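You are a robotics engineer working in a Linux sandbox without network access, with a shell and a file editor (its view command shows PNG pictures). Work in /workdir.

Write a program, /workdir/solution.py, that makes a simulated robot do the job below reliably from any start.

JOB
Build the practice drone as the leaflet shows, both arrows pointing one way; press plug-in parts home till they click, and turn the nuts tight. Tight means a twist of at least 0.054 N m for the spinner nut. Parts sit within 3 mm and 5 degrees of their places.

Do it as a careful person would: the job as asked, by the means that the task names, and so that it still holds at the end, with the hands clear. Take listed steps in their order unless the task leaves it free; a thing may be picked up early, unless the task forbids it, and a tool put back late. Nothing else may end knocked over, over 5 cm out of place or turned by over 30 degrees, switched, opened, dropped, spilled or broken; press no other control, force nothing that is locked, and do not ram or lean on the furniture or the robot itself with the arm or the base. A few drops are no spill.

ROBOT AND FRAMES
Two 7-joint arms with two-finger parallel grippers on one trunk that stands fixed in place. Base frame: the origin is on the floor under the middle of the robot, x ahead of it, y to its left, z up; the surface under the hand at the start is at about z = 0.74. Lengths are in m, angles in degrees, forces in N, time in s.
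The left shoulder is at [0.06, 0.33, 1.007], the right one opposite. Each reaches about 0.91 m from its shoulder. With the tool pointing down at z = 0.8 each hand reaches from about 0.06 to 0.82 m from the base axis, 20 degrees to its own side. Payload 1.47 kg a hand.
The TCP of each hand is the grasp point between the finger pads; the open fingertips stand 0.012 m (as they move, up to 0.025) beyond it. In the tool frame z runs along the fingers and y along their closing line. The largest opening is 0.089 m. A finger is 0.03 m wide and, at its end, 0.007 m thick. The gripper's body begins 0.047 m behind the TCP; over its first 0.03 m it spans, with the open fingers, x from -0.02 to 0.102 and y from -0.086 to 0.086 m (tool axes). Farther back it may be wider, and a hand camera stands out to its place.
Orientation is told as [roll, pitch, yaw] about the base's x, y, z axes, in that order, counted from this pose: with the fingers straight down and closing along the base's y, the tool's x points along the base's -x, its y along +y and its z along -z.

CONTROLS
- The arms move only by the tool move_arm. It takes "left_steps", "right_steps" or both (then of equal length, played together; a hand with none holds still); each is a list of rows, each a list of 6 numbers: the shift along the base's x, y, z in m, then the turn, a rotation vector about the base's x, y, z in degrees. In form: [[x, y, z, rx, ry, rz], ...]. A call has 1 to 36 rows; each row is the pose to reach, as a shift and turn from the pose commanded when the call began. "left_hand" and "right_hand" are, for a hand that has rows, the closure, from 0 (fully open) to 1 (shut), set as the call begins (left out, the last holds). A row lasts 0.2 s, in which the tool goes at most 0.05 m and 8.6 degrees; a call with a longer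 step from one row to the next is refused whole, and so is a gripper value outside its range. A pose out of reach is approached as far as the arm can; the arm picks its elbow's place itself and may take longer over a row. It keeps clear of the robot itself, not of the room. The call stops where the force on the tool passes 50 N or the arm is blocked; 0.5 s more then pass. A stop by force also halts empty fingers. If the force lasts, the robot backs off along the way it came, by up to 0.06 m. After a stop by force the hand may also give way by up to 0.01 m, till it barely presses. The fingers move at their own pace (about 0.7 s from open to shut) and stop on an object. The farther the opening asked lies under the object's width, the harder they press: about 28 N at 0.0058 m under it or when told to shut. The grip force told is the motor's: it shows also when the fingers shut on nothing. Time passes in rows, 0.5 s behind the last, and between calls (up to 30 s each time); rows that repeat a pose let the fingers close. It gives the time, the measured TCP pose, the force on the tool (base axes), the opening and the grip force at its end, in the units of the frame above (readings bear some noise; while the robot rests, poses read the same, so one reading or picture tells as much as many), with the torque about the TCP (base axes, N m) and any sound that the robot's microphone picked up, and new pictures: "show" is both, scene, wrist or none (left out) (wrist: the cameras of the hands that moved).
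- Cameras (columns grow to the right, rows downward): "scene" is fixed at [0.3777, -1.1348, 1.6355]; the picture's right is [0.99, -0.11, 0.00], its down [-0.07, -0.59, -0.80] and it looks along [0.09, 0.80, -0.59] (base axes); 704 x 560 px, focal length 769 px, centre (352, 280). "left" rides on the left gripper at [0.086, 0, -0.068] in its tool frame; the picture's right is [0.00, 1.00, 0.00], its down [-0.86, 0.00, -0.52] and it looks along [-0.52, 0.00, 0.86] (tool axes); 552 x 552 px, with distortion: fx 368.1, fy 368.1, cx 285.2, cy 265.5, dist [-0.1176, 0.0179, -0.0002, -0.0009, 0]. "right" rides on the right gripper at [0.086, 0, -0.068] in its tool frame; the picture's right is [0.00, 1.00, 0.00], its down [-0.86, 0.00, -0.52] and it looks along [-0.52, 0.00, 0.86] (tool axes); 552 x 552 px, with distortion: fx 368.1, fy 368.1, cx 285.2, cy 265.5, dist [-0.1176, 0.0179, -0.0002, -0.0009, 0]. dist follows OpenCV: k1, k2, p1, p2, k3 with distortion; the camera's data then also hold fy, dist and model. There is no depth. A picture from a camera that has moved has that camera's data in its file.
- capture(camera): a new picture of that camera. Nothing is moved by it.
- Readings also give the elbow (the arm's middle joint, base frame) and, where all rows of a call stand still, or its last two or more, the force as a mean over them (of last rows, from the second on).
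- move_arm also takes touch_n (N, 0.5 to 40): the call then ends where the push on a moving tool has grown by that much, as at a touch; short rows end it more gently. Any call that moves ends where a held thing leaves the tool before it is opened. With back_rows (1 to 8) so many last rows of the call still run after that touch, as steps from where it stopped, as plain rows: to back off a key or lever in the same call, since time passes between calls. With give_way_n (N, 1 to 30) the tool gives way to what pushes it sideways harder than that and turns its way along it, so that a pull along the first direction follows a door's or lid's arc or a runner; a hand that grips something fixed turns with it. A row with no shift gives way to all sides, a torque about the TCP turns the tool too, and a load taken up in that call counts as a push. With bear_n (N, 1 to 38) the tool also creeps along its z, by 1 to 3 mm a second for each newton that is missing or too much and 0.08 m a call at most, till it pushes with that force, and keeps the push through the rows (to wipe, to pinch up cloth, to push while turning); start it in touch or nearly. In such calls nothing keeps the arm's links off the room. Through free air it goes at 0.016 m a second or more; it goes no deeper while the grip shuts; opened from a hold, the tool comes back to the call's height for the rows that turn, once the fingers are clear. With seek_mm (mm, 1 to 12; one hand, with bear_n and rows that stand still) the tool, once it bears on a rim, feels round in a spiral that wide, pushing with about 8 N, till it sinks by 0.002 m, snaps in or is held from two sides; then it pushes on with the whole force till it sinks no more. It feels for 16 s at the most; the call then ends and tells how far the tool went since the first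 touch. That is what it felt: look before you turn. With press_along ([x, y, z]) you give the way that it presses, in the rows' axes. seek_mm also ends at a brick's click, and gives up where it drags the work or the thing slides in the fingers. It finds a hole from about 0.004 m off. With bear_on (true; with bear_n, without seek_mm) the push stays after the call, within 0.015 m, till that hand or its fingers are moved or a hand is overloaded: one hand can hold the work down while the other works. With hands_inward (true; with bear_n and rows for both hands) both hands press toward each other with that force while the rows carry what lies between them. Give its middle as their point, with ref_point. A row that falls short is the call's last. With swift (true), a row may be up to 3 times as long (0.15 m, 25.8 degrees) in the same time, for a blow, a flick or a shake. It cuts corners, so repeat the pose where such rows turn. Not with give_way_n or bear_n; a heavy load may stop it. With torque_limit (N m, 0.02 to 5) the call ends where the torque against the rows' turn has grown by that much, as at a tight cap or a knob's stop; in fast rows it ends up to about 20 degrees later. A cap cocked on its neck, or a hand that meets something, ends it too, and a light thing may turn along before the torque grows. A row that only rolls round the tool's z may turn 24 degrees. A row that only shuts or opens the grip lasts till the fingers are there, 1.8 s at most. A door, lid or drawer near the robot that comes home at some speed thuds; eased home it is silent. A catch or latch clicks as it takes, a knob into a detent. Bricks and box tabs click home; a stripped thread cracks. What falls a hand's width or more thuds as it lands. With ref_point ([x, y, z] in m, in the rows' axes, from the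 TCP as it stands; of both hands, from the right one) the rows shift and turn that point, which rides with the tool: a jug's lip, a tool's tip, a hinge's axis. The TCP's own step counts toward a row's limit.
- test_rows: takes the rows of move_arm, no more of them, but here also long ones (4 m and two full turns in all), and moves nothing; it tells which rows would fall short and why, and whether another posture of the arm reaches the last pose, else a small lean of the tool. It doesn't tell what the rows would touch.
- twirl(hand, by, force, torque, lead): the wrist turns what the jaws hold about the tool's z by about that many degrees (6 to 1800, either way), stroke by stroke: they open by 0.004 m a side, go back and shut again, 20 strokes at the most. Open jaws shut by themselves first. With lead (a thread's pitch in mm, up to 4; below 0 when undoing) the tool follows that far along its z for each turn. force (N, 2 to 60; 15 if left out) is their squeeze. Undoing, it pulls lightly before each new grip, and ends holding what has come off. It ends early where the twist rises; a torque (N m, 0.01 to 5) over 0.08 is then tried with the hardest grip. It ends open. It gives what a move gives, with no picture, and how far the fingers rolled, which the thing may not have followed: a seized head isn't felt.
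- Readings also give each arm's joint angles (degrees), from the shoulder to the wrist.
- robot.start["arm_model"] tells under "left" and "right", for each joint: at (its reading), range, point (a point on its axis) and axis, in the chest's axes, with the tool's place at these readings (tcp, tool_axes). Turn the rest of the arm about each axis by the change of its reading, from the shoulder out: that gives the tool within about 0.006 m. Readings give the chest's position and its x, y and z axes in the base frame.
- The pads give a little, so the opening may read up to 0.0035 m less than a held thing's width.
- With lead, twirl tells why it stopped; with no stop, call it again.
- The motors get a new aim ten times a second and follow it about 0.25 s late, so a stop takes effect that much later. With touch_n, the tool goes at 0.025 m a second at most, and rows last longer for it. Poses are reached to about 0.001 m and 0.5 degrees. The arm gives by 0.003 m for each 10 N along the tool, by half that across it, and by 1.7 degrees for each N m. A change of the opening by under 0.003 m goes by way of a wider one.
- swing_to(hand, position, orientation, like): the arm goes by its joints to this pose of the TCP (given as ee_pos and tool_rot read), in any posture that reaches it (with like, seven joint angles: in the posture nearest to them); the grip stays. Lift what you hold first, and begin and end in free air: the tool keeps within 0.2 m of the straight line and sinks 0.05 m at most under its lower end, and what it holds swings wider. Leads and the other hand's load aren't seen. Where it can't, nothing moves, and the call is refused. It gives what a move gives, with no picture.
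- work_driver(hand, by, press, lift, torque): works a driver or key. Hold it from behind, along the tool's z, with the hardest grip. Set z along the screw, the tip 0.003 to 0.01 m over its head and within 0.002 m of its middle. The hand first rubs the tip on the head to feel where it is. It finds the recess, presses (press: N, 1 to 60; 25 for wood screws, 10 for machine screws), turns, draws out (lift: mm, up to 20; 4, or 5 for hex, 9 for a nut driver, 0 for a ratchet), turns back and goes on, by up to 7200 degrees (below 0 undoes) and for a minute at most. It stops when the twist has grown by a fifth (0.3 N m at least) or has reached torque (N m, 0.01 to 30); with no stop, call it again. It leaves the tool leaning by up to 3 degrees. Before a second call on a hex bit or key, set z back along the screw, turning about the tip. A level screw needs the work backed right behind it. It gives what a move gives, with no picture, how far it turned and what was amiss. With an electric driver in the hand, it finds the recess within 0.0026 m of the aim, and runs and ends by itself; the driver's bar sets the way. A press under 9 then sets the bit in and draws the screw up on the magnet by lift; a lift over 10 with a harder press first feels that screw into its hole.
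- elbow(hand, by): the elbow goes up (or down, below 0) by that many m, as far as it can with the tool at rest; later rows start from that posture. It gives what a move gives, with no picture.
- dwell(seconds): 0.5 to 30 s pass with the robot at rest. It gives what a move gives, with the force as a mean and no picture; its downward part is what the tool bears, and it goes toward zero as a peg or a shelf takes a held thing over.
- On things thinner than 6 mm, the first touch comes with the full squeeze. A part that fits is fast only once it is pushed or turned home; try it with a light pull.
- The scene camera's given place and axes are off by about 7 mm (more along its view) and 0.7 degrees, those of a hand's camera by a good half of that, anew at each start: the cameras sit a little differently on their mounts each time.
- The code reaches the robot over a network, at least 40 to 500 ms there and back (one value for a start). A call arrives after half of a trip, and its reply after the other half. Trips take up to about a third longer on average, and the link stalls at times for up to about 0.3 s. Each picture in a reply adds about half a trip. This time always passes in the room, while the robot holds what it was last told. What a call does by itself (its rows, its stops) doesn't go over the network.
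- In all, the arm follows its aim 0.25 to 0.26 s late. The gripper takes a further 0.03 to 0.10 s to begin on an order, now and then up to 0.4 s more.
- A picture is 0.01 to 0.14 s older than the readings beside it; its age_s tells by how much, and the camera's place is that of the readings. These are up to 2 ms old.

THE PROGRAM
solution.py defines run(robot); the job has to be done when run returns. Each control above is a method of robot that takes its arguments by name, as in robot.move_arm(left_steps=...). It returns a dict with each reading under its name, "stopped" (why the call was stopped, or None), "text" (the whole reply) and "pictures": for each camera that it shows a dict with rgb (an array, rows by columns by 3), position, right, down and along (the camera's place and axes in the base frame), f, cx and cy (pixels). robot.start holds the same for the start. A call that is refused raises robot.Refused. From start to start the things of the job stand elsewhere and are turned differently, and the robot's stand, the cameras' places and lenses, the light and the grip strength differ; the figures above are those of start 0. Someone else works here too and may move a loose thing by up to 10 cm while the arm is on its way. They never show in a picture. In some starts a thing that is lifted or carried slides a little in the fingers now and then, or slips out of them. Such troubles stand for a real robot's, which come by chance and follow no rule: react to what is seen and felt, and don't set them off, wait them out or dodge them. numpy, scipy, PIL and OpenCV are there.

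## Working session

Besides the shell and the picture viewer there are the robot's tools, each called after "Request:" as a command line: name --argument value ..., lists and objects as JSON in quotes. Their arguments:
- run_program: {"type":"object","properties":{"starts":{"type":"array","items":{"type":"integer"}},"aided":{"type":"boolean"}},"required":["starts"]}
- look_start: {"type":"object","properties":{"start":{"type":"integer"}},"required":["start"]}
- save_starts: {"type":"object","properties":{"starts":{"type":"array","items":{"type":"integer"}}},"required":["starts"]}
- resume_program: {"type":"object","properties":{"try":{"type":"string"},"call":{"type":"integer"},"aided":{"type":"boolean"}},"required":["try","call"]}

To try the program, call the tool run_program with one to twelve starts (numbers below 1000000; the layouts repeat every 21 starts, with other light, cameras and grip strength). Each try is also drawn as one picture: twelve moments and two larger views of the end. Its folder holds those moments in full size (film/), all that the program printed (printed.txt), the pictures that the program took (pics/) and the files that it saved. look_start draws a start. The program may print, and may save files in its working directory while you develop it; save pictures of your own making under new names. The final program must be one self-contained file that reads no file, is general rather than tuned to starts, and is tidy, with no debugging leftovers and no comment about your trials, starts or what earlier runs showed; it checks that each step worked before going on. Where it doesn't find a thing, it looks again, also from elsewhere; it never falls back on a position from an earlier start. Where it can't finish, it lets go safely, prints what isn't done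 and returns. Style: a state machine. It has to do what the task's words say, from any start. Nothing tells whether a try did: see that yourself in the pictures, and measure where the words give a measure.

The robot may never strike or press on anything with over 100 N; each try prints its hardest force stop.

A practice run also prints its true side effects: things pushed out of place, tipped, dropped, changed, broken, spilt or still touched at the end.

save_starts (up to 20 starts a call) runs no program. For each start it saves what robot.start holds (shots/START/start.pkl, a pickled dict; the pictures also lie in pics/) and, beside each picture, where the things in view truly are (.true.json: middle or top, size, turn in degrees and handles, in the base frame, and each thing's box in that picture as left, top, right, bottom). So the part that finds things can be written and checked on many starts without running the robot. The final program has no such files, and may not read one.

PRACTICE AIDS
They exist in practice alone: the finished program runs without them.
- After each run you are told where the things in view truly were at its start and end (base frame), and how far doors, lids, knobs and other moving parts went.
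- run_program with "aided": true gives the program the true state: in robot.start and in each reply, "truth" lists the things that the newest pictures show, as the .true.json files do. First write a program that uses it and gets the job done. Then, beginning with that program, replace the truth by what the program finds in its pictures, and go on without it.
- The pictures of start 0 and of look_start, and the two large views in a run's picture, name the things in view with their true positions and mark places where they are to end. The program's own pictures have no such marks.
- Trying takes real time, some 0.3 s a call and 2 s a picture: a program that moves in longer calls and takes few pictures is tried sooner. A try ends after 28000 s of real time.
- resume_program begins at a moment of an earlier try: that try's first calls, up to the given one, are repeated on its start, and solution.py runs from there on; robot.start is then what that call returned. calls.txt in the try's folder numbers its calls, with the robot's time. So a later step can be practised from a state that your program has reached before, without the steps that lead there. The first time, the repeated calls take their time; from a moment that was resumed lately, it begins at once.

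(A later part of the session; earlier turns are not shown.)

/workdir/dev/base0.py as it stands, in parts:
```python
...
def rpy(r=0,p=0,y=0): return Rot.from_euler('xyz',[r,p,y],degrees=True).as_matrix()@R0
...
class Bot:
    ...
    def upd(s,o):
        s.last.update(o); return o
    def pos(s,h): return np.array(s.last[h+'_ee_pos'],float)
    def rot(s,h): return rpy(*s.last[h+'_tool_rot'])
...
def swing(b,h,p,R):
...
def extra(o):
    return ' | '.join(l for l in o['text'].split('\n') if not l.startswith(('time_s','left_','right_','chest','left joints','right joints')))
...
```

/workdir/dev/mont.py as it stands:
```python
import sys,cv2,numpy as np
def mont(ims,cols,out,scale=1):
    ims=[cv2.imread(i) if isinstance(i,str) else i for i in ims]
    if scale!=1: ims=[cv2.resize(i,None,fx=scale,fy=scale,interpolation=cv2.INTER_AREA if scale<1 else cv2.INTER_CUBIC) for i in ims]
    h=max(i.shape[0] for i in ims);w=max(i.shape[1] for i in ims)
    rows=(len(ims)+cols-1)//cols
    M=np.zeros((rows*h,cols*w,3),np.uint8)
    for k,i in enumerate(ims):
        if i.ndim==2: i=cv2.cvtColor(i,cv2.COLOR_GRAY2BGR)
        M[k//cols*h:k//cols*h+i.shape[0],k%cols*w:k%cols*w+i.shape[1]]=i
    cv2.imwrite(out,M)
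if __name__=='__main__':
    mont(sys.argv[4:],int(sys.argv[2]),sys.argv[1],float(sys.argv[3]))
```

Request:
run_program --starts '[0]' --aided true

```text
start 0: the program ran to its end; ended at 419 s after 291 calls; force stops 0; side effects: none; picture: runs/006_start0/film.png
truly, at the start (base frame, m): practice drone frame middle [0.551, 0.032, 0.761], turned 179.0 degrees; black propeller middle [0.612, 0.5, 0.761], turned 15.0 degrees; orange propeller middle [0.639, 0.395, 0.761], turned 15.0 degrees; black propeller middle [0.626, 0.447, 0.761], turned 15.0 degrees; orange propeller middle [0.653, 0.343, 0.761], turned 15.0 degrees; red motor middle [0.35, 0.47, 0.763], turned -163.0 degrees; green motor middle [0.46, 0.542, 0.763], turned -59.0 degrees; blue motor middle [0.602, 0.26, 0.763], turned -10.0 degrees; yellow motor middle [0.4, 0.606, 0.763], turned -96.0 degrees; spinner nut middle [0.392, -0.101, 0.751], turned 153.0 degrees; spinner nut middle [0.401, 0.048, 0.751], turned -93.0 degrees; spinner nut middle [0.365, -0.371, 0.751], turned -77.0 degrees; spinner nut middle [0.475, -0.284, 0.759], turned 132.0 degrees; flight controller middle [0.409, -0.439, 0.749], turned -69.0 degrees; white canopy middle [0.736, -0.419, 0.753], turned -136.0 degrees; flight battery middle [0.604, -0.191, 0.752], turned 95.0 degrees
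truly, at the end (base frame, m): practice drone frame middle [0.552, 0.03, 0.761], turned 180.0 degrees; black propeller middle [0.612, 0.5, 0.761], turned 15.0 degrees; orange propeller middle [0.639, 0.395, 0.761], turned 15.0 degrees; black propeller middle [0.626, 0.447, 0.761], turned 15.0 degrees; orange propeller middle [0.653, 0.343, 0.761], turned 15.0 degrees; green motor middle [0.445, -0.075, 0.794], turned -60.0 degrees; spinner nut middle [0.392, -0.101, 0.751], turned 153.0 degrees; spinner nut middle [0.401, 0.048, 0.751], turned -93.0 degrees; spinner nut middle [0.365, -0.371, 0.751], turned -77.0 degrees; spinner nut middle [0.475, -0.284, 0.759], turned 132.0 degrees; white canopy middle [0.552, -0.017, 0.783], turned 179.0 degrees; flight battery middle [0.552, 0.06, 0.782], turned 180.0 degrees; antenna mast middle [0.416, -0.306, 0.778], turned -123.0 degrees; small parts holder middle [0.468, -0.281, 0.75], turned -93.0 degrees
] w 0.0275 27.8 
  step t 389.6 [445.5 -74.7 811.6] [0.1, -0.1, 179.4] F [1.9, -1.7, 4.8] T [-0.03, 0.01, -0.01] w 0.0275 28.4 
  step t 390.9 [444.8 -73.3 807.1] [0.1, -0.2, 179.3] F [0.6, 0.6, -1.2] T [-0.13, -0.03, -0.06] w 0.0275 28.0 heard: snap
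  step t 392.3 [444.7 -74.  807. ] [0.1, -0.2, 179.4] F [-0.5, 1.7, -0.2] T [-0.08, -0.04, 0.03] w 0.0275 27.8 
  step t 393.7 [444.7 -73.9 807. ] [0.1, -0.2, 179.4] F [2.6, 0.7, 1.0] T [-0.05, 0.0, 0.03] w 0.0275 28.2 
  step t 395.1 [444.7 -74.  807. ] [0.1, -0.2, 179.4] F [-1.0, 4.2, 6.3] T [-0.05, 0.0, 0.02] w 0.0275 28.0 
  step t 396.5 [444.7 -74.  807. ] [0.0, -0.2, 179.4] F [-0.8, 4.6, 8.2] T [0.01, 0.03, 0.03] w 0.0275 27.6 
  step t 397.9 [444.7 -74.1 807. ] [0.1, -0.1, 179.5] F [-0.8, 3.9, 8.9] T [0.01, 0.06, 0.01] w 0.0275 27.7 
  step t 399.3 [444.7 -74.2 807. ] [0.0, -0.1, 179.5] F [-0.7, 4.3, 9.9] T [0.04, 0.09, 0.01] w 0.0275 27.9 
  step t 400.7 [444.7 -74.2 807. ] [0.0, -0.1, 179.5] F [-1.6, 5.0, 13.1] T [0.04, 0.13, 0.02] w 0.0275 27.9 
  step t 402.1 [444.7 -74.3 807. ] [0.0, -0.1, 179.5] F [-2.0, 5.0, 14.1] T [0.08, 0.11, 0.02] w 0.0275 27.8 
  step t 403.5 [444.8 -74.5 807. ] [-0.1, -0.1, 179.5] F [-5.6, 7.1, 16.4] T [0.12, 0.07, 0.1] w 0.0275 27.9 
  step t 404.9 [445.  -74.7 807. ] [-0.1, -0.1, 179.5] F [-3.7, 6.5, 16.1] T [0.16, 0.1, 0.04] w 0.0275 27.6 
  step t 406.4 [445.  -74.7 806.9] [0.0, 0.0, 179.5] F [-3.9, 6.2, 17.6] T [0.19, 0.13, 0.02] w 0.0275 27.6 
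  step t 408.0 [445.  -74.8 806.9] [0.0, 0.0, 179.5] F [-3.3, 6.0, 19.3] T [0.17, 0.13, 0.05] w 0.0275 27.7 
  step t 409.4 [445.1 -75.  806.7] [0.0, 0.0, 179.5] F [-4.9, 6.7, 20.6] T [0.2, 0.1, 0.03] w 0.0275 27.9 
  step t 410.7 [444.9 -75.1 806.4] [0.1, 0.2, 179.5] F [-4.1, 6.7, 21.1] T [0.19, 0.07, 0.07] w 0.0275 28.3 
  step t 412.1 [445.  -75.1 805.1] [0.1, 0.2, 179.5] F [-5.0, 7.4, 22.2] T [0.21, 0.06, 0.02] w 0.0275 27.8 
['stopped', 'text', 'time_s', 'chest position', 'chest axes', 'truth', 'pictures']
ease t 413.5 [445.1 -75.1 805.1] [0.1, 0.1, 179.5] F [-0.8, 3.7, 12.3] T [0.08, -0.04, 0.04] w 0.0275 28.2 
open t 416.5 [445.1 -75.1 805.1] [0.0, 0.0, 179.5] F [0.7, -0.6, 0.7] T [0.02, -0.02, -0.03] w 0.0408 0.0 
{'name': 'green motor', 'centre': [0.445, -0.075, 0.794], 'size': [0.028, 0.028, 0.046], 'yaw': -60.0, 'tilt': 0, 'foot_top_z': [0.771, 0.817]} {'name': 'practice drone frame', 'centre': [0.552, 0.03, 0.761], 'size': [0.248, 0.243, 0.042], 'yaw': 180.0, 'tilt': 0, 'foot_top_z': [0.74, 0.782]}
466.1488137245178
```

```bash
cd /workdir; grep -v '^swing' runs/006_start0/printed.txt | cut -c1-260 | awk '/^  step/{ if (match($0,/F \[[^]]*\]/)) {s=substr($0,RSTART+3,RLENGTH-4); split(s,a,","); if (a[3]+0<1.2 && a[3]+0>-1.2 && $0 !~ /lick|ound/) next}} {print}' | sed 's/force: a mean[^|]*//' | head -120
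```

```text
{'name': 'flight controller', 'centre': [0.409, -0.439, 0.749], 'size': [0.036, 0.036, 0.017], 'yaw': -69.0, 'tilt': 0, 'foot_top_z': [0.74, 0.757]}
{'name': 'flight controller', 'centre': [0.409, -0.439, 0.749], 'size': [0.036, 0.036, 0.017], 'yaw': -69.0, 'tilt': 0, 'foot_top_z': [0.74, 0.757]}
{'name': 'flight controller', 'centre': [0.409, -0.439, 0.749], 'size': [0.036, 0.036, 0.017], 'yaw': -69.0, 'tilt': 0, 'foot_top_z': [0.74, 0.757]}
down 0.7732 t 25.9 [ 408.4 -438.8  773.8] [-0.4, 0.1, -159.1] F [-1.4, -0.3, -0.4] T [0.01, -0.02, 0.01] w 0.0561 0.0 
fix t 26.9 [ 409.8 -439.1  773.1] [0.1, -0.1, -158.6] F [-0.2, 0.7, 0.4] T [0.0, 0.03, 0.0] w 0.0561 0.1 
shut t 28.3 [ 409.7 -439.2  773. ] [0.1, -0.1, -158.6] F [0.0, 0.7, 0.0] T [-0.01, 0.0, 0.04] w 0.036 28.2 
lift t 30.9 [ 408.7 -440.1  894.8] [0.1, -0.1, -158.6] F [-1.1, -1.0, -0.2] T [-0.02, -0.01, 0.0] w 0.036 27.9 
{'name': 'flight controller', 'centre': [0.408, -0.44, 0.87], 'size': [0.036, 0.036, 0.017], 'yaw': -69.0, 'tilt': 0, 'foot_top_z': [0.861, 0.879]}
{'name': 'flight controller', 'centre': [0.55, -0.015, 0.86], 'size': [0.036, 0.036, 0.017], 'yaw': 179.0, 'tilt': 0, 'foot_top_z': [0.851, 0.869]}
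over [550.4 -15.7 804.2] t 38.2 [551.3 -15.9 817.6] [0.0, 0.0, 89.4] F [-0.6, -0.1, 0.1] T [-0.01, -0.02, 0.02] w 0.036 27.8 
fix t 39.2 [550.2 -15.8 818.7] [0.0, 0.0, 89.4] F [0.9, 0.9, -0.1] T [0.03, -0.02, 0.0] w 0.036 27.7 
  step t 51.2 [550.1 -16.  810.8] [0.0, 0.0, 89.4] F [0.2, 0.3, -1.2] T [0.02, 0.01, 0.03] w 0.036 27.9 
  step t 59.6 [549.9 -15.5 805. ] [0.0, 0.1, 89.4] F [0.9, -2.1, 1.9] T [-0.05, -0.01, -0.02] w 0.036 27.7 
  step t 61.0 [549.9 -15.5 804.9] [0.0, 0.1, 89.4] F [-0.1, -0.7, 2.6] T [-0.01, -0.02, -0.02] w 0.036 28.4 
  step t 62.4 [550.  -15.8 804.1] [0.0, -0.3, 89.4] F [0.1, -1.0, 2.8] T [0.1, 0.01, -0.04] w 0.036 28.0 heard: snap
  step t 63.8 [550.  -15.8 804.1] [0.0, -0.3, 89.4] F [-1.9, -2.5, 5.2] T [-0.01, 0.03, 0.03] w 0.036 27.6 
  step t 65.2 [550.  -15.8 804.1] [0.0, -0.2, 89.4] F [0.0, -1.7, 4.9] T [0.06, 0.04, 0.0] w 0.036 27.0 
  step t 66.6 [550.  -15.8 804.1] [0.0, -0.2, 89.4] F [-1.4, -2.8, 6.4] T [0.05, 0.03, 0.01] w 0.036 27.8 
  step t 68.0 [550.  -15.8 804.1] [0.0, -0.2, 89.4] F [-3.4, -4.4, 9.4] T [0.17, 0.09, -0.04] w 0.036 28.1 
  step t 69.4 [550.1 -15.7 804.1] [0.0, -0.2, 89.4] F [-4.7, -4.5, 10.7] T [0.0, 0.09, -0.03] w 0.036 27.8 
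  step t 70.8 [550.1 -15.7 804.1] [0.0, -0.2, 89.4] F [-4.6, -5.8, 13.4] T [0.02, 0.14, 0.0] w 0.036 27.4 
  step t 72.2 [550.1 -15.7 804.1] [0.0, -0.2, 89.4] F [-7.0, -5.0, 15.7] T [-0.01, 0.14, 0.01] w 0.036 28.0 
  step t 73.6 [550.1 -15.7 804.1] [0.0, -0.2, 89.4] F [-4.8, -5.7, 16.0] T [0.0, 0.16, -0.01] w 0.036 28.0 
  step t 75.0 [550.2 -15.6 804. ] [0.0, -0.2, 89.4] F [-6.4, -6.0, 18.3] T [-0.07, 0.17, 0.02] w 0.036 27.9 
  step t 76.4 [550.3 -15.6 804. ] [0.0, -0.2, 89.4] F [-8.6, -7.4, 20.0] T [0.0, 0.19, 0.0] w 0.036 28.1 
  step t 77.8 [550.3 -15.5 804. ] [0.0, -0.1, 89.4] F [-8.9, -7.4, 22.1] T [-0.06, 0.21, 0.01] w 0.036 27.3 
  step t 79.2 [550.4 -15.5 804. ] [0.0, -0.1, 89.4] F [-9.9, -7.9, 22.9] T [-0.07, 0.24, -0.01] w 0.036 27.8 
  step t 80.6 [550.4 -15.5 804. ] [0.0, -0.1, 89.4] F [-9.9, -7.3, 24.6] T [-0.12, 0.24, -0.02] w 0.036 28.0 
  step t 82.0 [550.5 -15.4 804. ] [0.0, -0.1, 89.4] F [-10.7, -8.0, 25.8] T [-0.11, 0.33, -0.02] w 0.036 27.9 
['stopped', 'text', 'time_s', 'chest position', 'chest axes', 'truth', 'pictures']
ease t 83.3 [550.5 -15.4 804. ] [0.0, -0.1, 89.4] F [-5.6, -5.2, 16.1] T [-0.04, 0.14, -0.03] w 0.036 27.6 
open t 86.2 [550.2 -15.4 803.9] [0.0, -0.1, 89.4] F [0.6, -0.1, -1.3] T [0.01, 0.02, -0.01] w 0.048 0.1 
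{'name': 'flight controller', 'centre': [0.55, -0.015, 0.78], 'size': [0.036, 0.036, 0.017], 'yaw': 179.0, 'tilt': 0, 'foot_top_z': [0.771, 0.788]} {'name': 'practice drone frame', 'centre': [0.551, 0.032, 0.761], 'size': [0.248, 0.243, 0.042], 'yaw': 179.0, '
{'name': 'white canopy', 'centre': [0.736, -0.419, 0.753], 'size': [0.048, 0.058, 0.026], 'yaw': -136.0, 'tilt': 0, 'foot_top_z': [0.74, 0.765]}
REFUSED it found no way there; nothing moved [ 0.764 -0.419  0.835] [-6.2e+00  1.1e+02  0.0e+00  1.0e+01  3.0e+00  1.5e+02  1.0e-01] 0.44715878077504345
{'name': 'white canopy', 'centre': [0.736, -0.419, 0.753], 'size': [0.048, 0.058, 0.026], 'yaw': -136.0, 'tilt': 0, 'foot_top_z': [0.74, 0.765]}
{'name': 'white canopy', 'centre': [0.736, -0.419, 0.753], 'size': [0.048, 0.058, 0.026], 'yaw': -136.0, 'tilt': 0, 'foot_top_z': [0.74, 0.765]}
down 0.7699 t 108.2 [ 735.8 -417.4  769.9] [0.1, 0.1, 133.9] F [0.0, 0.2, -1.2] T [-0.01, 0.01, 0.02] w 0.0681 0.0 
fix t 109.2 [ 736.3 -419.8  769.7] [-0.3, -0.2, 133.9] F [-0.1, -0.2, -0.5] T [-0.02, -0.01, -0.01] w 0.0681 0.1 
shut t 111.1 [ 736.3 -419.8  769.7] [-0.3, -0.2, 133.9] F [0.1, -0.1, -0.1] T [0.03, 0.0, 0.01] w 0.0483 27.7 
lift t 113.8 [ 737.  -420.1  890.1] [-0.2, -0.3, 133.9] F [-0.9, -0.7, -1.1] T [0.0, 0.03, -0.01] w 0.0483 28.1 
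{'name': 'white canopy', 'centre': [0.737, -0.419, 0.874], 'size': [0.048, 0.058, 0.026], 'yaw': -136.0, 'tilt': 0, 'foot_top_z': [0.861, 0.887]}
{'name': 'white canopy', 'centre': [0.551, -0.014, 0.863], 'size': [0.048, 0.058, 0.026], 'yaw': 179.0, 'tilt': 1, 'foot_top_z': [0.85, 0.876]}
over [550.4 -15.7 799.9] t 119.5 [548.9 -15.9 818.9] [0.0, 0.0, 89.6] F [-0.3, -0.2, 0.9] T [-0.01, 0.0, 0.0] w 0.0483 27.3 
fix t 120.5 [551.5 -15.2 820.6] [0.0, 0.0, 89.1] F [0.4, -0.6, -0.6] T [0.0, -0.06, 0.0] w 0.0483 27.9 
  step t 145.1 [551.  -16.  804.9] [0.0, -0.1, 89.1] F [-1.0, 0.2, 1.8] T [0.02, 0.04, 0.0] w 0.0483 28.0 
  step t 146.5 [550.4 -16.1 804.4] [0.1, -0.1, 89.1] F [-1.2, 0.4, 2.8] T [0.05, 0.04, 0.02] w 0.0483 27.9 
  step t 150.7 [551.2 -16.  801.1] [0.0, 0.0, 89.1] F [-1.1, 0.1, 2.0] T [0.02, -0.05, 0.04] w 0.0483 28.0 
  step t 152.1 [551.  -16.  799.9] [-0.2, -0.3, 89.1] F [-0.7, 0.8, 1.9] T [0.09, -0.06, 0.01] w 0.0483 28.3 heard: snap
  step t 153.5 [551.  -16.  799.9] [-0.2, -0.2, 89.1] F [-4.0, -2.1, 4.5] T [0.28, -0.21, 0.08] w 0.0483 28.2 
  step t 154.9 [551.  -15.9 799.9] [-0.2, -0.2, 89.1] F [-3.2, -2.7, 5.4] T [0.27, -0.17, 0.03] w 0.0483 27.9 
  step t 156.3 [551.3 -15.9 799.9] [-0.1, -0.2, 89.2] F [-3.3, -2.3, 6.6] T [0.02, 0.05, 0.01] w 0.0483 28.0 
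  step t 157.7 [551.4 -15.8 799.9] [-0.1, -0.1, 89.2] F [-7.0, -3.8, 10.6] T [-0.03, 0.08, 0.01] w 0.0483 28.2 
  step t 159.1 [551.4 -15.8 799.8] [-0.1, -0.1, 89.2] F [-5.6, -3.1, 12.8] T [-0.01, 0.06, 0.07] w 0.0483 28.2 
  step t 160.5 [551.4 -15.7 799.8] [-0.1, -0.1, 89.2] F [-4.9, -2.7, 11.4] T [0.01, 0.1, 0.05] w 0.0483 27.8 
  step t 161.9 [551.5 -15.7 799.8] [-0.1, -0.1, 89.2] F [-7.1, -5.1, 15.6] T [-0.01, 0.13, 0.03] w 0.0483 27.5 
  step t 163.3 [551.5 -15.7 799.8] [-0.1, -0.1, 89.2] F [-8.4, -4.6, 15.9] T [-0.04, 0.17, -0.01] w 0.0483 27.5 
['stopped', 'text', 'time_s', 'chest position', 'chest axes', 'truth', 'pictures']
ease t 164.7 [551.5 -15.7 799.8] [-0.1, -0.1, 89.2] F [-2.9, -3.0, 7.0] T [0.05, 0.07, 0.07] w 0.0483 28.0 
open t 167.1 [551.5 -15.7 799.8] [-0.1, -0.1, 89.2] F [-0.1, 0.3, -0.8] T [0.03, 0.0, 0.0] w 0.0604 0.0 
{'name': 'white canopy', 'centre': [0.552, -0.015, 0.783], 'size': [0.048, 0.058, 0.026], 'yaw': 179.0, 'tilt': 0, 'foot_top_z': [0.77, 0.796]} {'name': 'practice drone frame', 'centre': [0.552, 0.032, 0.761], 'size': [0.248, 0.243, 0.042], 'yaw': 180.0, 'tilt
{'name': 'flight battery', 'centre': [0.604, -0.191, 0.752], 'size': [0.035, 0.072, 0.024], 'yaw': 95.0, 'tilt': 0, 'foot_top_z': [0.74, 0.764]}
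{'name': 'flight battery', 'centre': [0.604, -0.191, 0.752], 'size': [0.035, 0.072, 0.024], 'yaw': 95.0, 'tilt': 0, 'foot_top_z': [0.74, 0.764]}
{'name': 'flight battery', 'centre': [0.604, -0.191, 0.752], 'size': [0.035, 0.072, 0.024], 'yaw': 95.0, 'tilt': 0, 'foot_top_z': [0.74, 0.764]}
down 0.7753 t 193.1 [ 605.1 -190.   774. ] [0.1, 0.2, -175.3] F [1.2, 0.1, -1.0] T [0.02, 0.02, -0.01] w 0.0551 0.0 
fix t 194.1 [ 603.8 -190.9  775. ] [0.1, 0.2, -175.3] F [-0.6, -0.5, 0.1] T [0.02, 0.01, -0.04] w 0.0551 0.0 
shut t 195.3 [ 603.8 -190.9  774.8] [0.1, 0.3, -174.8] F [0.2, -0.3, -0.3] T [-0.01, -0.01, -0.03] w 0.0352 28.2 
lift t 197.9 [ 603.7 -192.1  896.4] [-0.1, -0.1, -174.8] F [0.0, 0.0, -1.4] T [-0.03, -0.05, -0.04] w 0.0352 27.7 
{'name': 'flight battery', 'centre': [0.604, -0.192, 0.873], 'size': [0.035, 0.072, 0.024], 'yaw': 95.0, 'tilt': 0, 'foot_top_z': [0.861, 0.885]}
{'name': 'flight battery', 'centre': [0.551, 0.062, 0.862], 'size': [0.035, 0.072, 0.024], 'yaw': 179.0, 'tilt': 0, 'foot_top_z': [0.85, 0.875]}
over [551.1  61.3 805.3] t 203.5 [550.6  60.7 819.7] [0.0, 0.0, -90.6] F [0.3, 0.2, -0.6] T [0.0, -0.01, 0.04] w 0.0352 28.4 
fix t 204.6 [550.5  61.6 819.6] [0.0, 0.0, -90.6] F [-0.2, -0.2, -0.7] T [0.02, -0.03, -0.03] w 0.0352 28.0 
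  step t 212.4 [550.8  61.7 814.1] [0.0, 0.0, -90.6] F [-0.8, 0.4, -1.3] T [-0.03, -0.02, -0.02] w 0.0352 28.0 
  step t 216.6 [551.3  62.1 812. ] [0.2, 0.0, -90.7] F [3.2, 1.5, 1.5] T [0.02, -0.07, -0.01] w 0.0352 28.4 
  step t 218.0 [551.3  62.1 811.6] [0.2, 0.0, -90.7] F [2.0, -0.6, 3.5] T [0.0, -0.05, -0.01] w 0.0352 28.2 
  step t 219.4 [551.3  62.1 811.5] [0.2, 0.0, -90.6] F [1.9, -0.4, 3.4] T [-0.01, -0.05, 0.01] w 0.0352 28.2 
  step t 220.8 [551.5  62.  811.3] [0.1, 0.1, -90.6] F [0.7, 0.8, 5.1] T [0.02, -0.02, 0.04] w 0.0352 27.9 
  step t 222.2 [551.9  62.3 810.4] [0.0, 0.0, -90.6] F [-1.0, -1.2, 6.2] T [-0.05, -0.01, -0.01] w 0.0352 27.8 
  step t 223.6 [551.9  62.3 810.2] [0.0, 0.0, -90.6] F [-2.5, -1.4, 7.5] T [-0.04, 0.05, -0.01] w 0.0352 28.1 
  step t 225.0 [551.6  62.2 809.7] [0.0, 0.0, -90.6] F [-1.4, -3.1, 8.3] T [-0.05, 0.03, 0.0] w 0.0352 28.1 
  step t 226.4 [551.6  62.2 809.2] [0.0, 0.0, -90.6] F [-2.1, -3.9, 10.0] T [-0.05, 0.08, 0.01] w 0.0352 27.9 
  step t 227.8 [551.6  62.2 809.1] [0.0, 0.0, -90.6] F [-2.9, -3.3, 10.2] T [-0.05, 0.08, 0.01] w 0.0352 27.8 
  step t 229.2 [551.7  62.3 806.9] [0.2, 0.1, -90.6] F [-0.1, -1.0, 7.5] T [-0.02, 0.02, 0.01] w 0.0352 27.7 
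  step t 230.6 [551.4  62.2 805.4] [0.2, 0.0, -90.7] F [0.1, -2.6, 7.3] T [0.01, 0.01, 0.01] w 0.0352 28.3 heard: snap
  step t 232.0 [551.5  62.2 804.9] [0.0, 0.1, -90.6] F [-2.6, -2.5, 9.5] T [0.02, 0.04, 0.02] w 0.0352 27.8 
  step t 233.4 [551.5  62.2 804.9] [0.0, 0.1, -90.6] F [-2.7, -3.5, 9.6] T [-0.03, 0.07, 0.07] w 0.0352 28.0 
  step t 234.8 [551.6  62.2 804.9] [0.1, 0.2, -90.6] F [-3.2, -2.4, 11.0] T [0.01, 0.13, 0.01] w 0.0352 27.9 
  step t 236.2 [551.7  62.2 804.9] [0.1, 0.2, -90.6] F [-3.2, -3.4, 12.2] T [0.13, 0.04, 0.04] w 0.0352 27.7 
  step t 237.6 [551.7  62.2 804.9] [0.1, 0.2, -90.6] F [-4.0, -3.3, 14.9] T [0.09, 0.05, 0.0] w 0.0352 27.6 
  step t 239.0 [551.7  62.2 804.9] [0.1, 0.2, -90.6] F [-5.5, -4.3, 17.2] T [0.06, 0.07, 0.06] w 0.0352 27.8 
  step t 240.4 [551.8  62.3 804.8] [0.0, 0.2, -90.6] F [-6.3, -8.0, 18.8] T [-0.04, 0.15, 0.01] w 0.0352 27.8 
  step t 241.8 [551.8  62.3 804.8] [0.1, 0.2, -90.6] F [-6.9, -4.9, 18.7] T [-0.02, 0.1, 0.01] w 0.0352 28.0 
  step t 243.2 [551.8  62.3 804.8] [0.1, 0.2, -90.6] F [-7.5, -5.9, 21.9] T [-0.09, 0.19, -0.05] w 0.0352 27.7 
  step t 244.6 [551.9  62.4 804.8] [0.1, 0.2, -90.6] F [-5.9, -5.1, 20.7] T [-0.05, 0.13, -0.03] w 0.0352 27.9 
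  step t 246.0 [551.9  62.4 804.8] [0.1, 0.2, -90.6] F [-8.5, -6.5, 22.7] T [-0.13, 0.23, -0.06] w 0.0352 27.7 
  step t 247.4 [551.9  62.4 804.8] [0.1, 0.2, -90.6] F [-6.7, -7.9, 25.3] T [-0.18, 0.28, -0.01] w 0.0352 28.1 
['stopped', 'text', 'time_s', 'chest position', 'chest axes', 'truth', 'pictures']
ease t 248.8 [551.9  62.4 804.8] [0.1, 0.2, -90.6] F [-2.0, -1.8, 12.7] T [-0.02, 0.12, -0.01] w 0.0352 28.1 
open t 252.1 [551.9  62.4 804.8] [0.0, 0.2, -90.6] F [-0.2, 0.1, 0.8] T [0.01, -0.01, 0.02] w 0.0474 0.0 
{'name': 'flight battery', 'centre': [0.552, 0.063, 0.782], 'size': [0.035, 0.072, 0.024], 'yaw': 179.0, 'tilt': 0, 'foot_top_z': [0.77, 0.794]} {'name': 'practice drone frame', 'centre': [0.552, 0.033, 0.761], 'size': [0.248, 0.243, 0.042], 'yaw': 180.0, 'til
{'name': 'blue motor', 'centre': [0.602, 0.26, 0.763], 'size': [0.028, 0.028, 0.046], 'yaw': -10.0, 'tilt': 0, 'foot_top_z': [0.74, 0.786]}
  7.050e+01] 0.0 got [1.8, 11.8, -1.9, 137.4, -69.0, -0.3, 69.1] err mm [-0.4 -0.4  0.2] [0.1 0.1 0.1] None
{'name': 'blue motor', 'centre': [0.602, 0.26, 0.763], 'size': [0.028, 0.028, 0.046], 'yaw': -10.0, 'tilt': 0, 'foot_top_z': [0.74, 0.786]}
{'name': 'blue motor', 'centre': [0.602, 0.26, 0.763], 'size': [0.028, 0.028, 0.046], 'yaw': -10.0, 'tilt': 0, 'foot_top_z': [0.74, 0.786]}
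down 0.7767 t 277.1 [601.  259.5 775.8] [-0.4, 0.2, -130.0] F [0.8, 0.2, -0.1] T [-0.02, 0.02, 0.01] w 0.0484 0.0 
fix t 278.1 [602.  260.3 777. ] [-0.1, -0.2, -130.0] F [0.0, 0.5, 0.7] T [0.0, 0.0, 0.0] w 0.0484 0.0 
shut t 279.5 [602.1 260.3 776.9] [0.3, 0.1, -130.0] F [-0.2, -0.7, -0.7] T [0.01, 0.01, 0.02] w 0.0277 27.7 
lift t 282.1 [603.8 260.6 897.3] [0.0, -0.1, -130.0] F [0.2, -0.2, -1.1] T [0.02, 0.02, 0.0] w 0.0277 27.8 
{'name': 'blue motor', 'centre': [0.604, 0.26, 0.884], 'size': [0.028, 0.028, 0.046], 'yaw': -10.0, 'tilt': 0, 'foot_top_z': [0.861, 0.907]}
{'name': 'blue motor', 'centre': [0.446, 0.138, 0.874], 'size': [0.028, 0.028, 0.046], 'yaw': -60.0, 'tilt': 0, 'foot_top_z': [0.851, 0.897]}
over [445.8 138.3 807.7] t 286.8 [444.5 139.9 822.8] [0.0, 0.0, 179.6] F [0.3, -0.4, -0.4] T [-0.02, -0.04, 0.03] w 0.0277 28.2 
fix t 287.8 [447.5 137.8 821.1] [0.0, 0.0, 179.1] F [-0.1, 0.1, -1.0] T [-0.05, -0.01, -0.01] w 0.0277 27.9 
  step t 291.5 [446.  138.2 819. ] [0.0, 0.0, 179.1] F [-0.3, -0.2, -1.4] T [0.04, 0.02, 0.0] w 0.0277 27.7 
  step t 298.4 [447.4 137.1 813.9] [0.0, 0.1, 179.2] F [-0.5, 1.3, 1.7] T [0.03, 0.01, 0.03] w 0.0277 27.4 
  step t 299.9 [447.3 137.5 813.5] [-0.1, 0.0, 179.1] F [-1.0, 1.1, 2.3] T [0.02, -0.01, 0.01] w 0.0277 28.0 
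  step t 301.3 [446.8 138.1 813.3] [-0.1, 0.1, 179.2] F [0.5, 1.3, 3.9] T [0.04, -0.04, -0.03] w 0.0277 27.7 
  step t 302.7 [446.9 138.1 813.2] [-0.2, 0.0, 179.2] F [-0.8, 2.6, 4.9] T [0.09, 0.0, 0.05] w 0.0277 27.7 
  step t 304.1 [446.9 138.  813.2] [-0.3, 0.0, 179.2] F [-2.4, 4.2, 7.6] T [0.17, 0.05, 0.0] w 0.0277 27.7 
  step t 305.5 [446.9 138.1 813.1] [-0.3, 0.0, 179.2] F [-3.4, 5.6, 10.5] T [0.14, 0.08, 0.03] w 0.0277 28.0 
  step t 306.9 [446.9 138.1 813. ] [-0.3, 0.0, 179.2] F [-4.1, 6.0, 12.7] T [0.12, 0.08, 0.02] w 0.0277 28.0 
```

```bash
cd /workdir; grep -v '^swing' runs/006_start0/printed.txt | cut -c1-150 | awk '$3+0>287 && $3+0<391' | sed 's/T \[[^]]*\]//' | sed -n '1,28p;36,70p'; cd runs/006_start0; python3 - <<'E'
import sys;sys.path.insert(0,'/workdir/dev')
from mont import *
mont([cv2.imread(f'{a}_{k}.png') for a in ('fc','can','bat','blue') for k in 'bdefh'],5,'/workdir/tmp/a.png',.72)
E
```

```text
fix t 287.8 [447.5 137.8 821.1] [0.0, 0.0, 179.1] F [-0.1, 0.1, -1.0]  w 0.0277 27.9 
  step t 290.1 [447.1 138.1 819.8] [0.0, 0.0, 179.1] F [0.3, -0.4, -0.6]  w 0.0277 28.1 
  step t 291.5 [446.  138.2 819. ] [0.0, 0.0, 179.1] F [-0.3, -0.2, -1.4]  w 0.0277 27.7 
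  step t 292.9 [447.1 137.  817.9] [0.0, 0.0, 179.1] F [0.4, 0.7, 0.3]  w 0.0277 27.9 
  step t 294.3 [447.  137.1 816.6] [0.0, 0.0, 179.1] F [-0.6, 0.5, -0.5]  w 0.0277 27.6 
  step t 295.6 [447.  138.1 815.5] [0.0, 0.0, 179.1] F [-0.7, 0.8, -0.3]  w 0.0277 27.4 
  step t 297.0 [447.2 136.9 814.3] [0.0, 0.0, 179.1] F [-0.4, -0.1, -1.0]  w 0.0277 28.2 
  step t 298.4 [447.4 137.1 813.9] [0.0, 0.1, 179.2] F [-0.5, 1.3, 1.7]  w 0.0277 27.4 
  step t 299.9 [447.3 137.5 813.5] [-0.1, 0.0, 179.1] F [-1.0, 1.1, 2.3]  w 0.0277 28.0 
  step t 301.3 [446.8 138.1 813.3] [-0.1, 0.1, 179.2] F [0.5, 1.3, 3.9]  w 0.0277 27.7 
  step t 302.7 [446.9 138.1 813.2] [-0.2, 0.0, 179.2] F [-0.8, 2.6, 4.9]  w 0.0277 27.7 
  step t 304.1 [446.9 138.  813.2] [-0.3, 0.0, 179.2] F [-2.4, 4.2, 7.6]  w 0.0277 27.7 
  step t 305.5 [446.9 138.1 813.1] [-0.3, 0.0, 179.2] F [-3.4, 5.6, 10.5]  w 0.0277 28.0 
  step t 306.9 [446.9 138.1 813. ] [-0.3, 0.0, 179.2] F [-4.1, 6.0, 12.7]  w 0.0277 28.0 
  step t 308.3 [446.9 138.2 812.8] [-0.3, 0.0, 179.2] F [-4.9, 7.3, 15.1]  w 0.0277 28.3 
  step t 309.6 [447.1 138.3 812.5] [-0.3, 0.0, 179.2] F [-6.0, 6.7, 16.2]  w 0.0277 28.1 
  step t 311.1 [447.  138.4 812.3] [-0.3, 0.0, 179.2] F [-6.3, 7.4, 17.0]  w 0.0277 27.8 
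  step t 312.5 [446.9 137.9 806.8] [-0.2, 0.0, 179.2] F [-1.8, 4.4, 8.3]  w 0.0277 28.3 heard: snap
  step t 313.9 [446.9 137.8 806.8] [-0.2, 0.0, 179.2] F [-3.2, 3.9, 11.2]  w 0.0277 27.4 
  step t 315.3 [446.9 137.7 806.7] [-0.2, 0.0, 179.2] F [-3.8, 7.1, 12.4]  w 0.0277 27.7 
  step t 316.7 [447.  137.7 806.7] [-0.2, 0.0, 179.2] F [-5.6, 6.0, 14.9]  w 0.0277 28.4 
  step t 318.1 [447.  137.7 806.7] [-0.2, 0.0, 179.2] F [-6.0, 5.9, 17.5]  w 0.0277 28.2 
  step t 319.5 [447.  137.6 806.7] [-0.2, 0.1, 179.2] F [-5.4, 5.4, 18.3]  w 0.0277 28.0 
  step t 320.9 [447.2 137.8 806. ] [-0.2, 0.1, 179.2] F [-5.1, 5.3, 19.4]  w 0.0277 27.9 
  step t 322.3 [447.3 137.7 805.8] [-0.2, 0.2, 179.2] F [-6.5, 6.3, 20.1]  w 0.0277 28.3 
  step t 323.7 [447.6 137.6 804.9] [-0.2, 0.2, 179.2] F [-5.0, 5.8, 21.6]  w 0.0277 28.2 
  step t 325.1 [447.6 137.5 804.9] [-0.2, 0.2, 179.2] F [-6.2, 6.6, 22.0]  w 0.0277 27.9 
  step t 326.5 [448.1 137.4 803.7] [-0.2, 0.2, 179.2] F [-6.3, 6.6, 21.3]  w 0.0277 27.8 
lift t 362.6 [460.2 542.5 897.2] [0.1, -0.4, -179.1] F [0.0, 0.7, -0.2]  w 0.0275 28.0 
fix t 369.1 [443.4 -73.3 821.8] [-0.1, -0.3, 179.4] F [0.1, -0.2, -0.2]  w 0.0275 27.7 
  step t 371.4 [443.6 -74.5 820.9] [-0.1, -0.2, 179.4] F [-0.4, -0.8, -0.7]  w 0.0275 27.9 
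  step t 372.8 [443.6 -74.6 819.8] [-0.1, -0.2, 179.4] F [0.3, 0.0, 0.2]  w 0.0275 27.9 
  step t 374.1 [443.7 -74.5 819.8] [-0.1, -0.2, 179.4] F [-0.5, 0.3, -1.2]  w 0.0275 28.3 
  step t 375.5 [444.  -73.8 818.5] [-0.1, -0.2, 179.4] F [0.2, 0.0, -0.4]  w 0.0275 27.9 
  step t 376.9 [443.8 -73.8 817.1] [-0.1, -0.2, 179.4] F [0.2, 0.0, -0.1]  w 0.0275 27.4 
  step t 378.4 [444.1 -73.9 816.1] [-0.1, -0.2, 179.4] F [-0.3, -0.1, 0.4]  w 0.0275 28.1 
  step t 379.7 [444.2 -73.8 815.1] [-0.1, -0.2, 179.4] F [0.2, -1.0, -0.7]  w 0.0275 27.3 
  step t 381.1 [444.2 -73.8 815.1] [-0.1, -0.2, 179.4] F [-0.6, -0.6, -0.2]  w 0.0275 28.3 
  step t 382.5 [444.3 -74.1 813.7] [-0.1, -0.2, 179.4] F [-1.2, -0.6, -1.3]  w 0.0275 27.7 
  step t 383.9 [444.3 -74.1 813. ] [0.0, -0.2, 179.4] F [1.0, 0.2, 1.0]  w 0.0275 28.3 
  step t 385.3 [444.6 -74.3 812.6] [0.0, -0.2, 179.4] F [0.2, -1.1, 1.4]  w 0.0275 28.1 
  step t 386.7 [444.8 -74.7 812.3] [0.1, 0.0, 179.5] F [1.4, -2.9, 3.1]  w 0.0275 27.8 
  step t 388.1 [445.  -74.7 812. ] [0.2, 0.0, 179.5] F [2.6, -2.3, 4.8]  w 0.0275 27.8 
  step t 389.6 [445.5 -74.7 811.6] [0.1, -0.1, 179.4] F [1.9, -1.7, 4.8]  w 0.0275 28.4 
  step t 390.9 [444.8 -73.3 807.1] [0.1, -0.2, 179.3] F [0.6, 0.6, -1.2]  w 0.0275 28.0 heard: snap
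```

View /workdir/tmp/a.png

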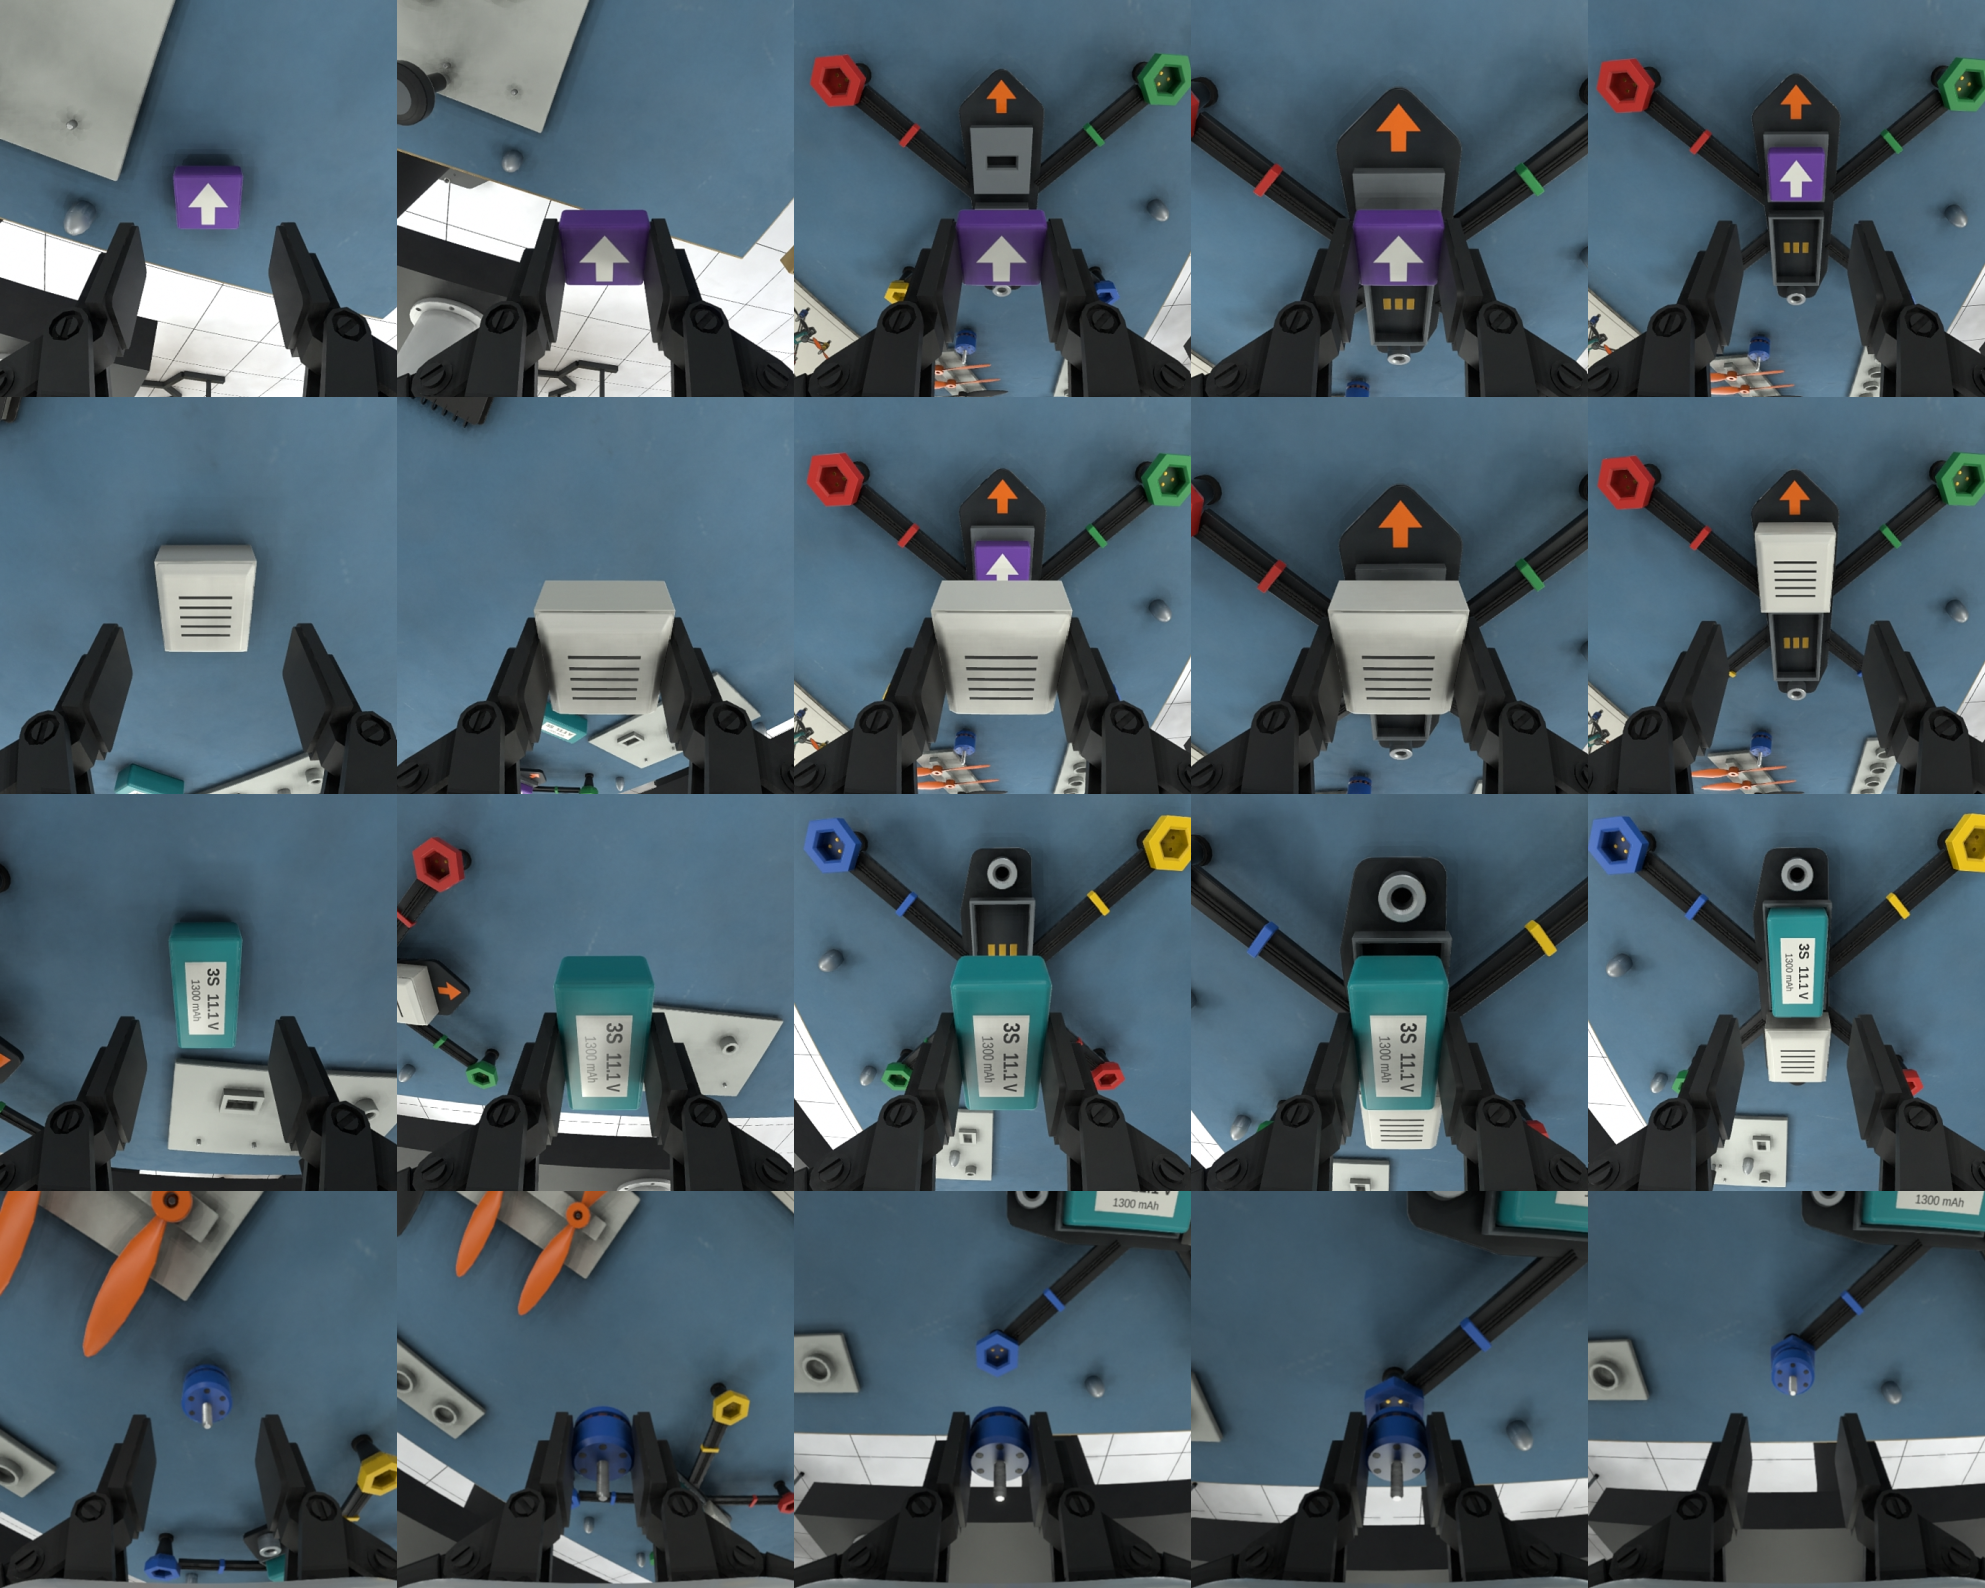

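```bash
cd /workdir; cat > dev/e5.py <<'E'
def run(robot):
    b=Bot(robot)
    swing(b,'left',[0.4,0.5,1.0],rpy(0,0,-90))
    h='right';R=rpy(0,0,-90)
    def mv(rows,tag,**kw):
        nonlocal cmd
        t0=b.last['time_s']
        o=b.upd(robot.move_arm(right_steps=[list(r)+[0,0,0] for r in rows],**kw));cmd=cmd+rows[-1]
        print('%-14s'%tag,((b.pos(h)-cmd)*1e3).round(1),Rot.from_matrix(b.rot(h)@R.T).as_rotvec(degrees=True).round(1),round(o['time_s']-t0,1),extra(o))
    def line(d,n,hold=0): return [np.array(d)*min(1,(i+1)/n) for i in range(n+hold)]
    for P in ([.55,-.1,.98],[.68,-.15,.98]):
        cmd=np.array(P);swing(b,h,cmd,R)
        mv(line([0,0,0],1),'still')
        mv(line([0,0,-.06],3),'fast down')
        mv(line([0,0,0],1),'still')
        mv(line([0,0,0],10),'still10')
        o=b.upd(robot.dwell(seconds=3));print('dwell',((b.pos(h)-cmd)*1e3).round(1))
        mv(line([0,0,.06],3,3),'fast up h3')
        mv(line([0,0,-.06],20),'slow down')
        mv(line([0,0,.06],20),'slow up')
        for k in range(2):
            mv([np.array([0,0,-.06])*(1-.5**(i+1)) for i in range(8)]+[np.array([0,0,-.06])],'ease down')
            mv([np.array([0,0,.06])*(1-.5**(i+1)) for i in range(8)]+[np.array([0,0,.06])],'ease up')
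        for k in range(2):
            mv(line([0,0,-.03],2),'down')
            mv([np.array([np.cos(i*2.1),np.sin(i*2.1),0])*.0015*(1-i/7) for i in range(8)],'dither')
        for d in ([.0003,0,0],)*4+([-.0003,0,0],)*4+([0,.0003,0],)*3+([0,-.0003,0],)*3:
            mv(line(d,1,1),'tiny %s'%(np.array(d)*1e4))
        mv(line([0,0,-.01],10),'creep')
        mv(line([0,0,-.01],10),'creep touch',touch_n=3)
        mv(line([0,0,-.005],20),'creep slow')
        mv(line([0,0,-.005],20),'creep slow')
        mv(line([0,0,.1],4),'up')
        t0=b.last['time_s'];swing(b,h,cmd,R);print(b.last['time_s']-t0)
E
cat dev/base0.py dev/e5.py > solution.py
```

```text
(no output)
```

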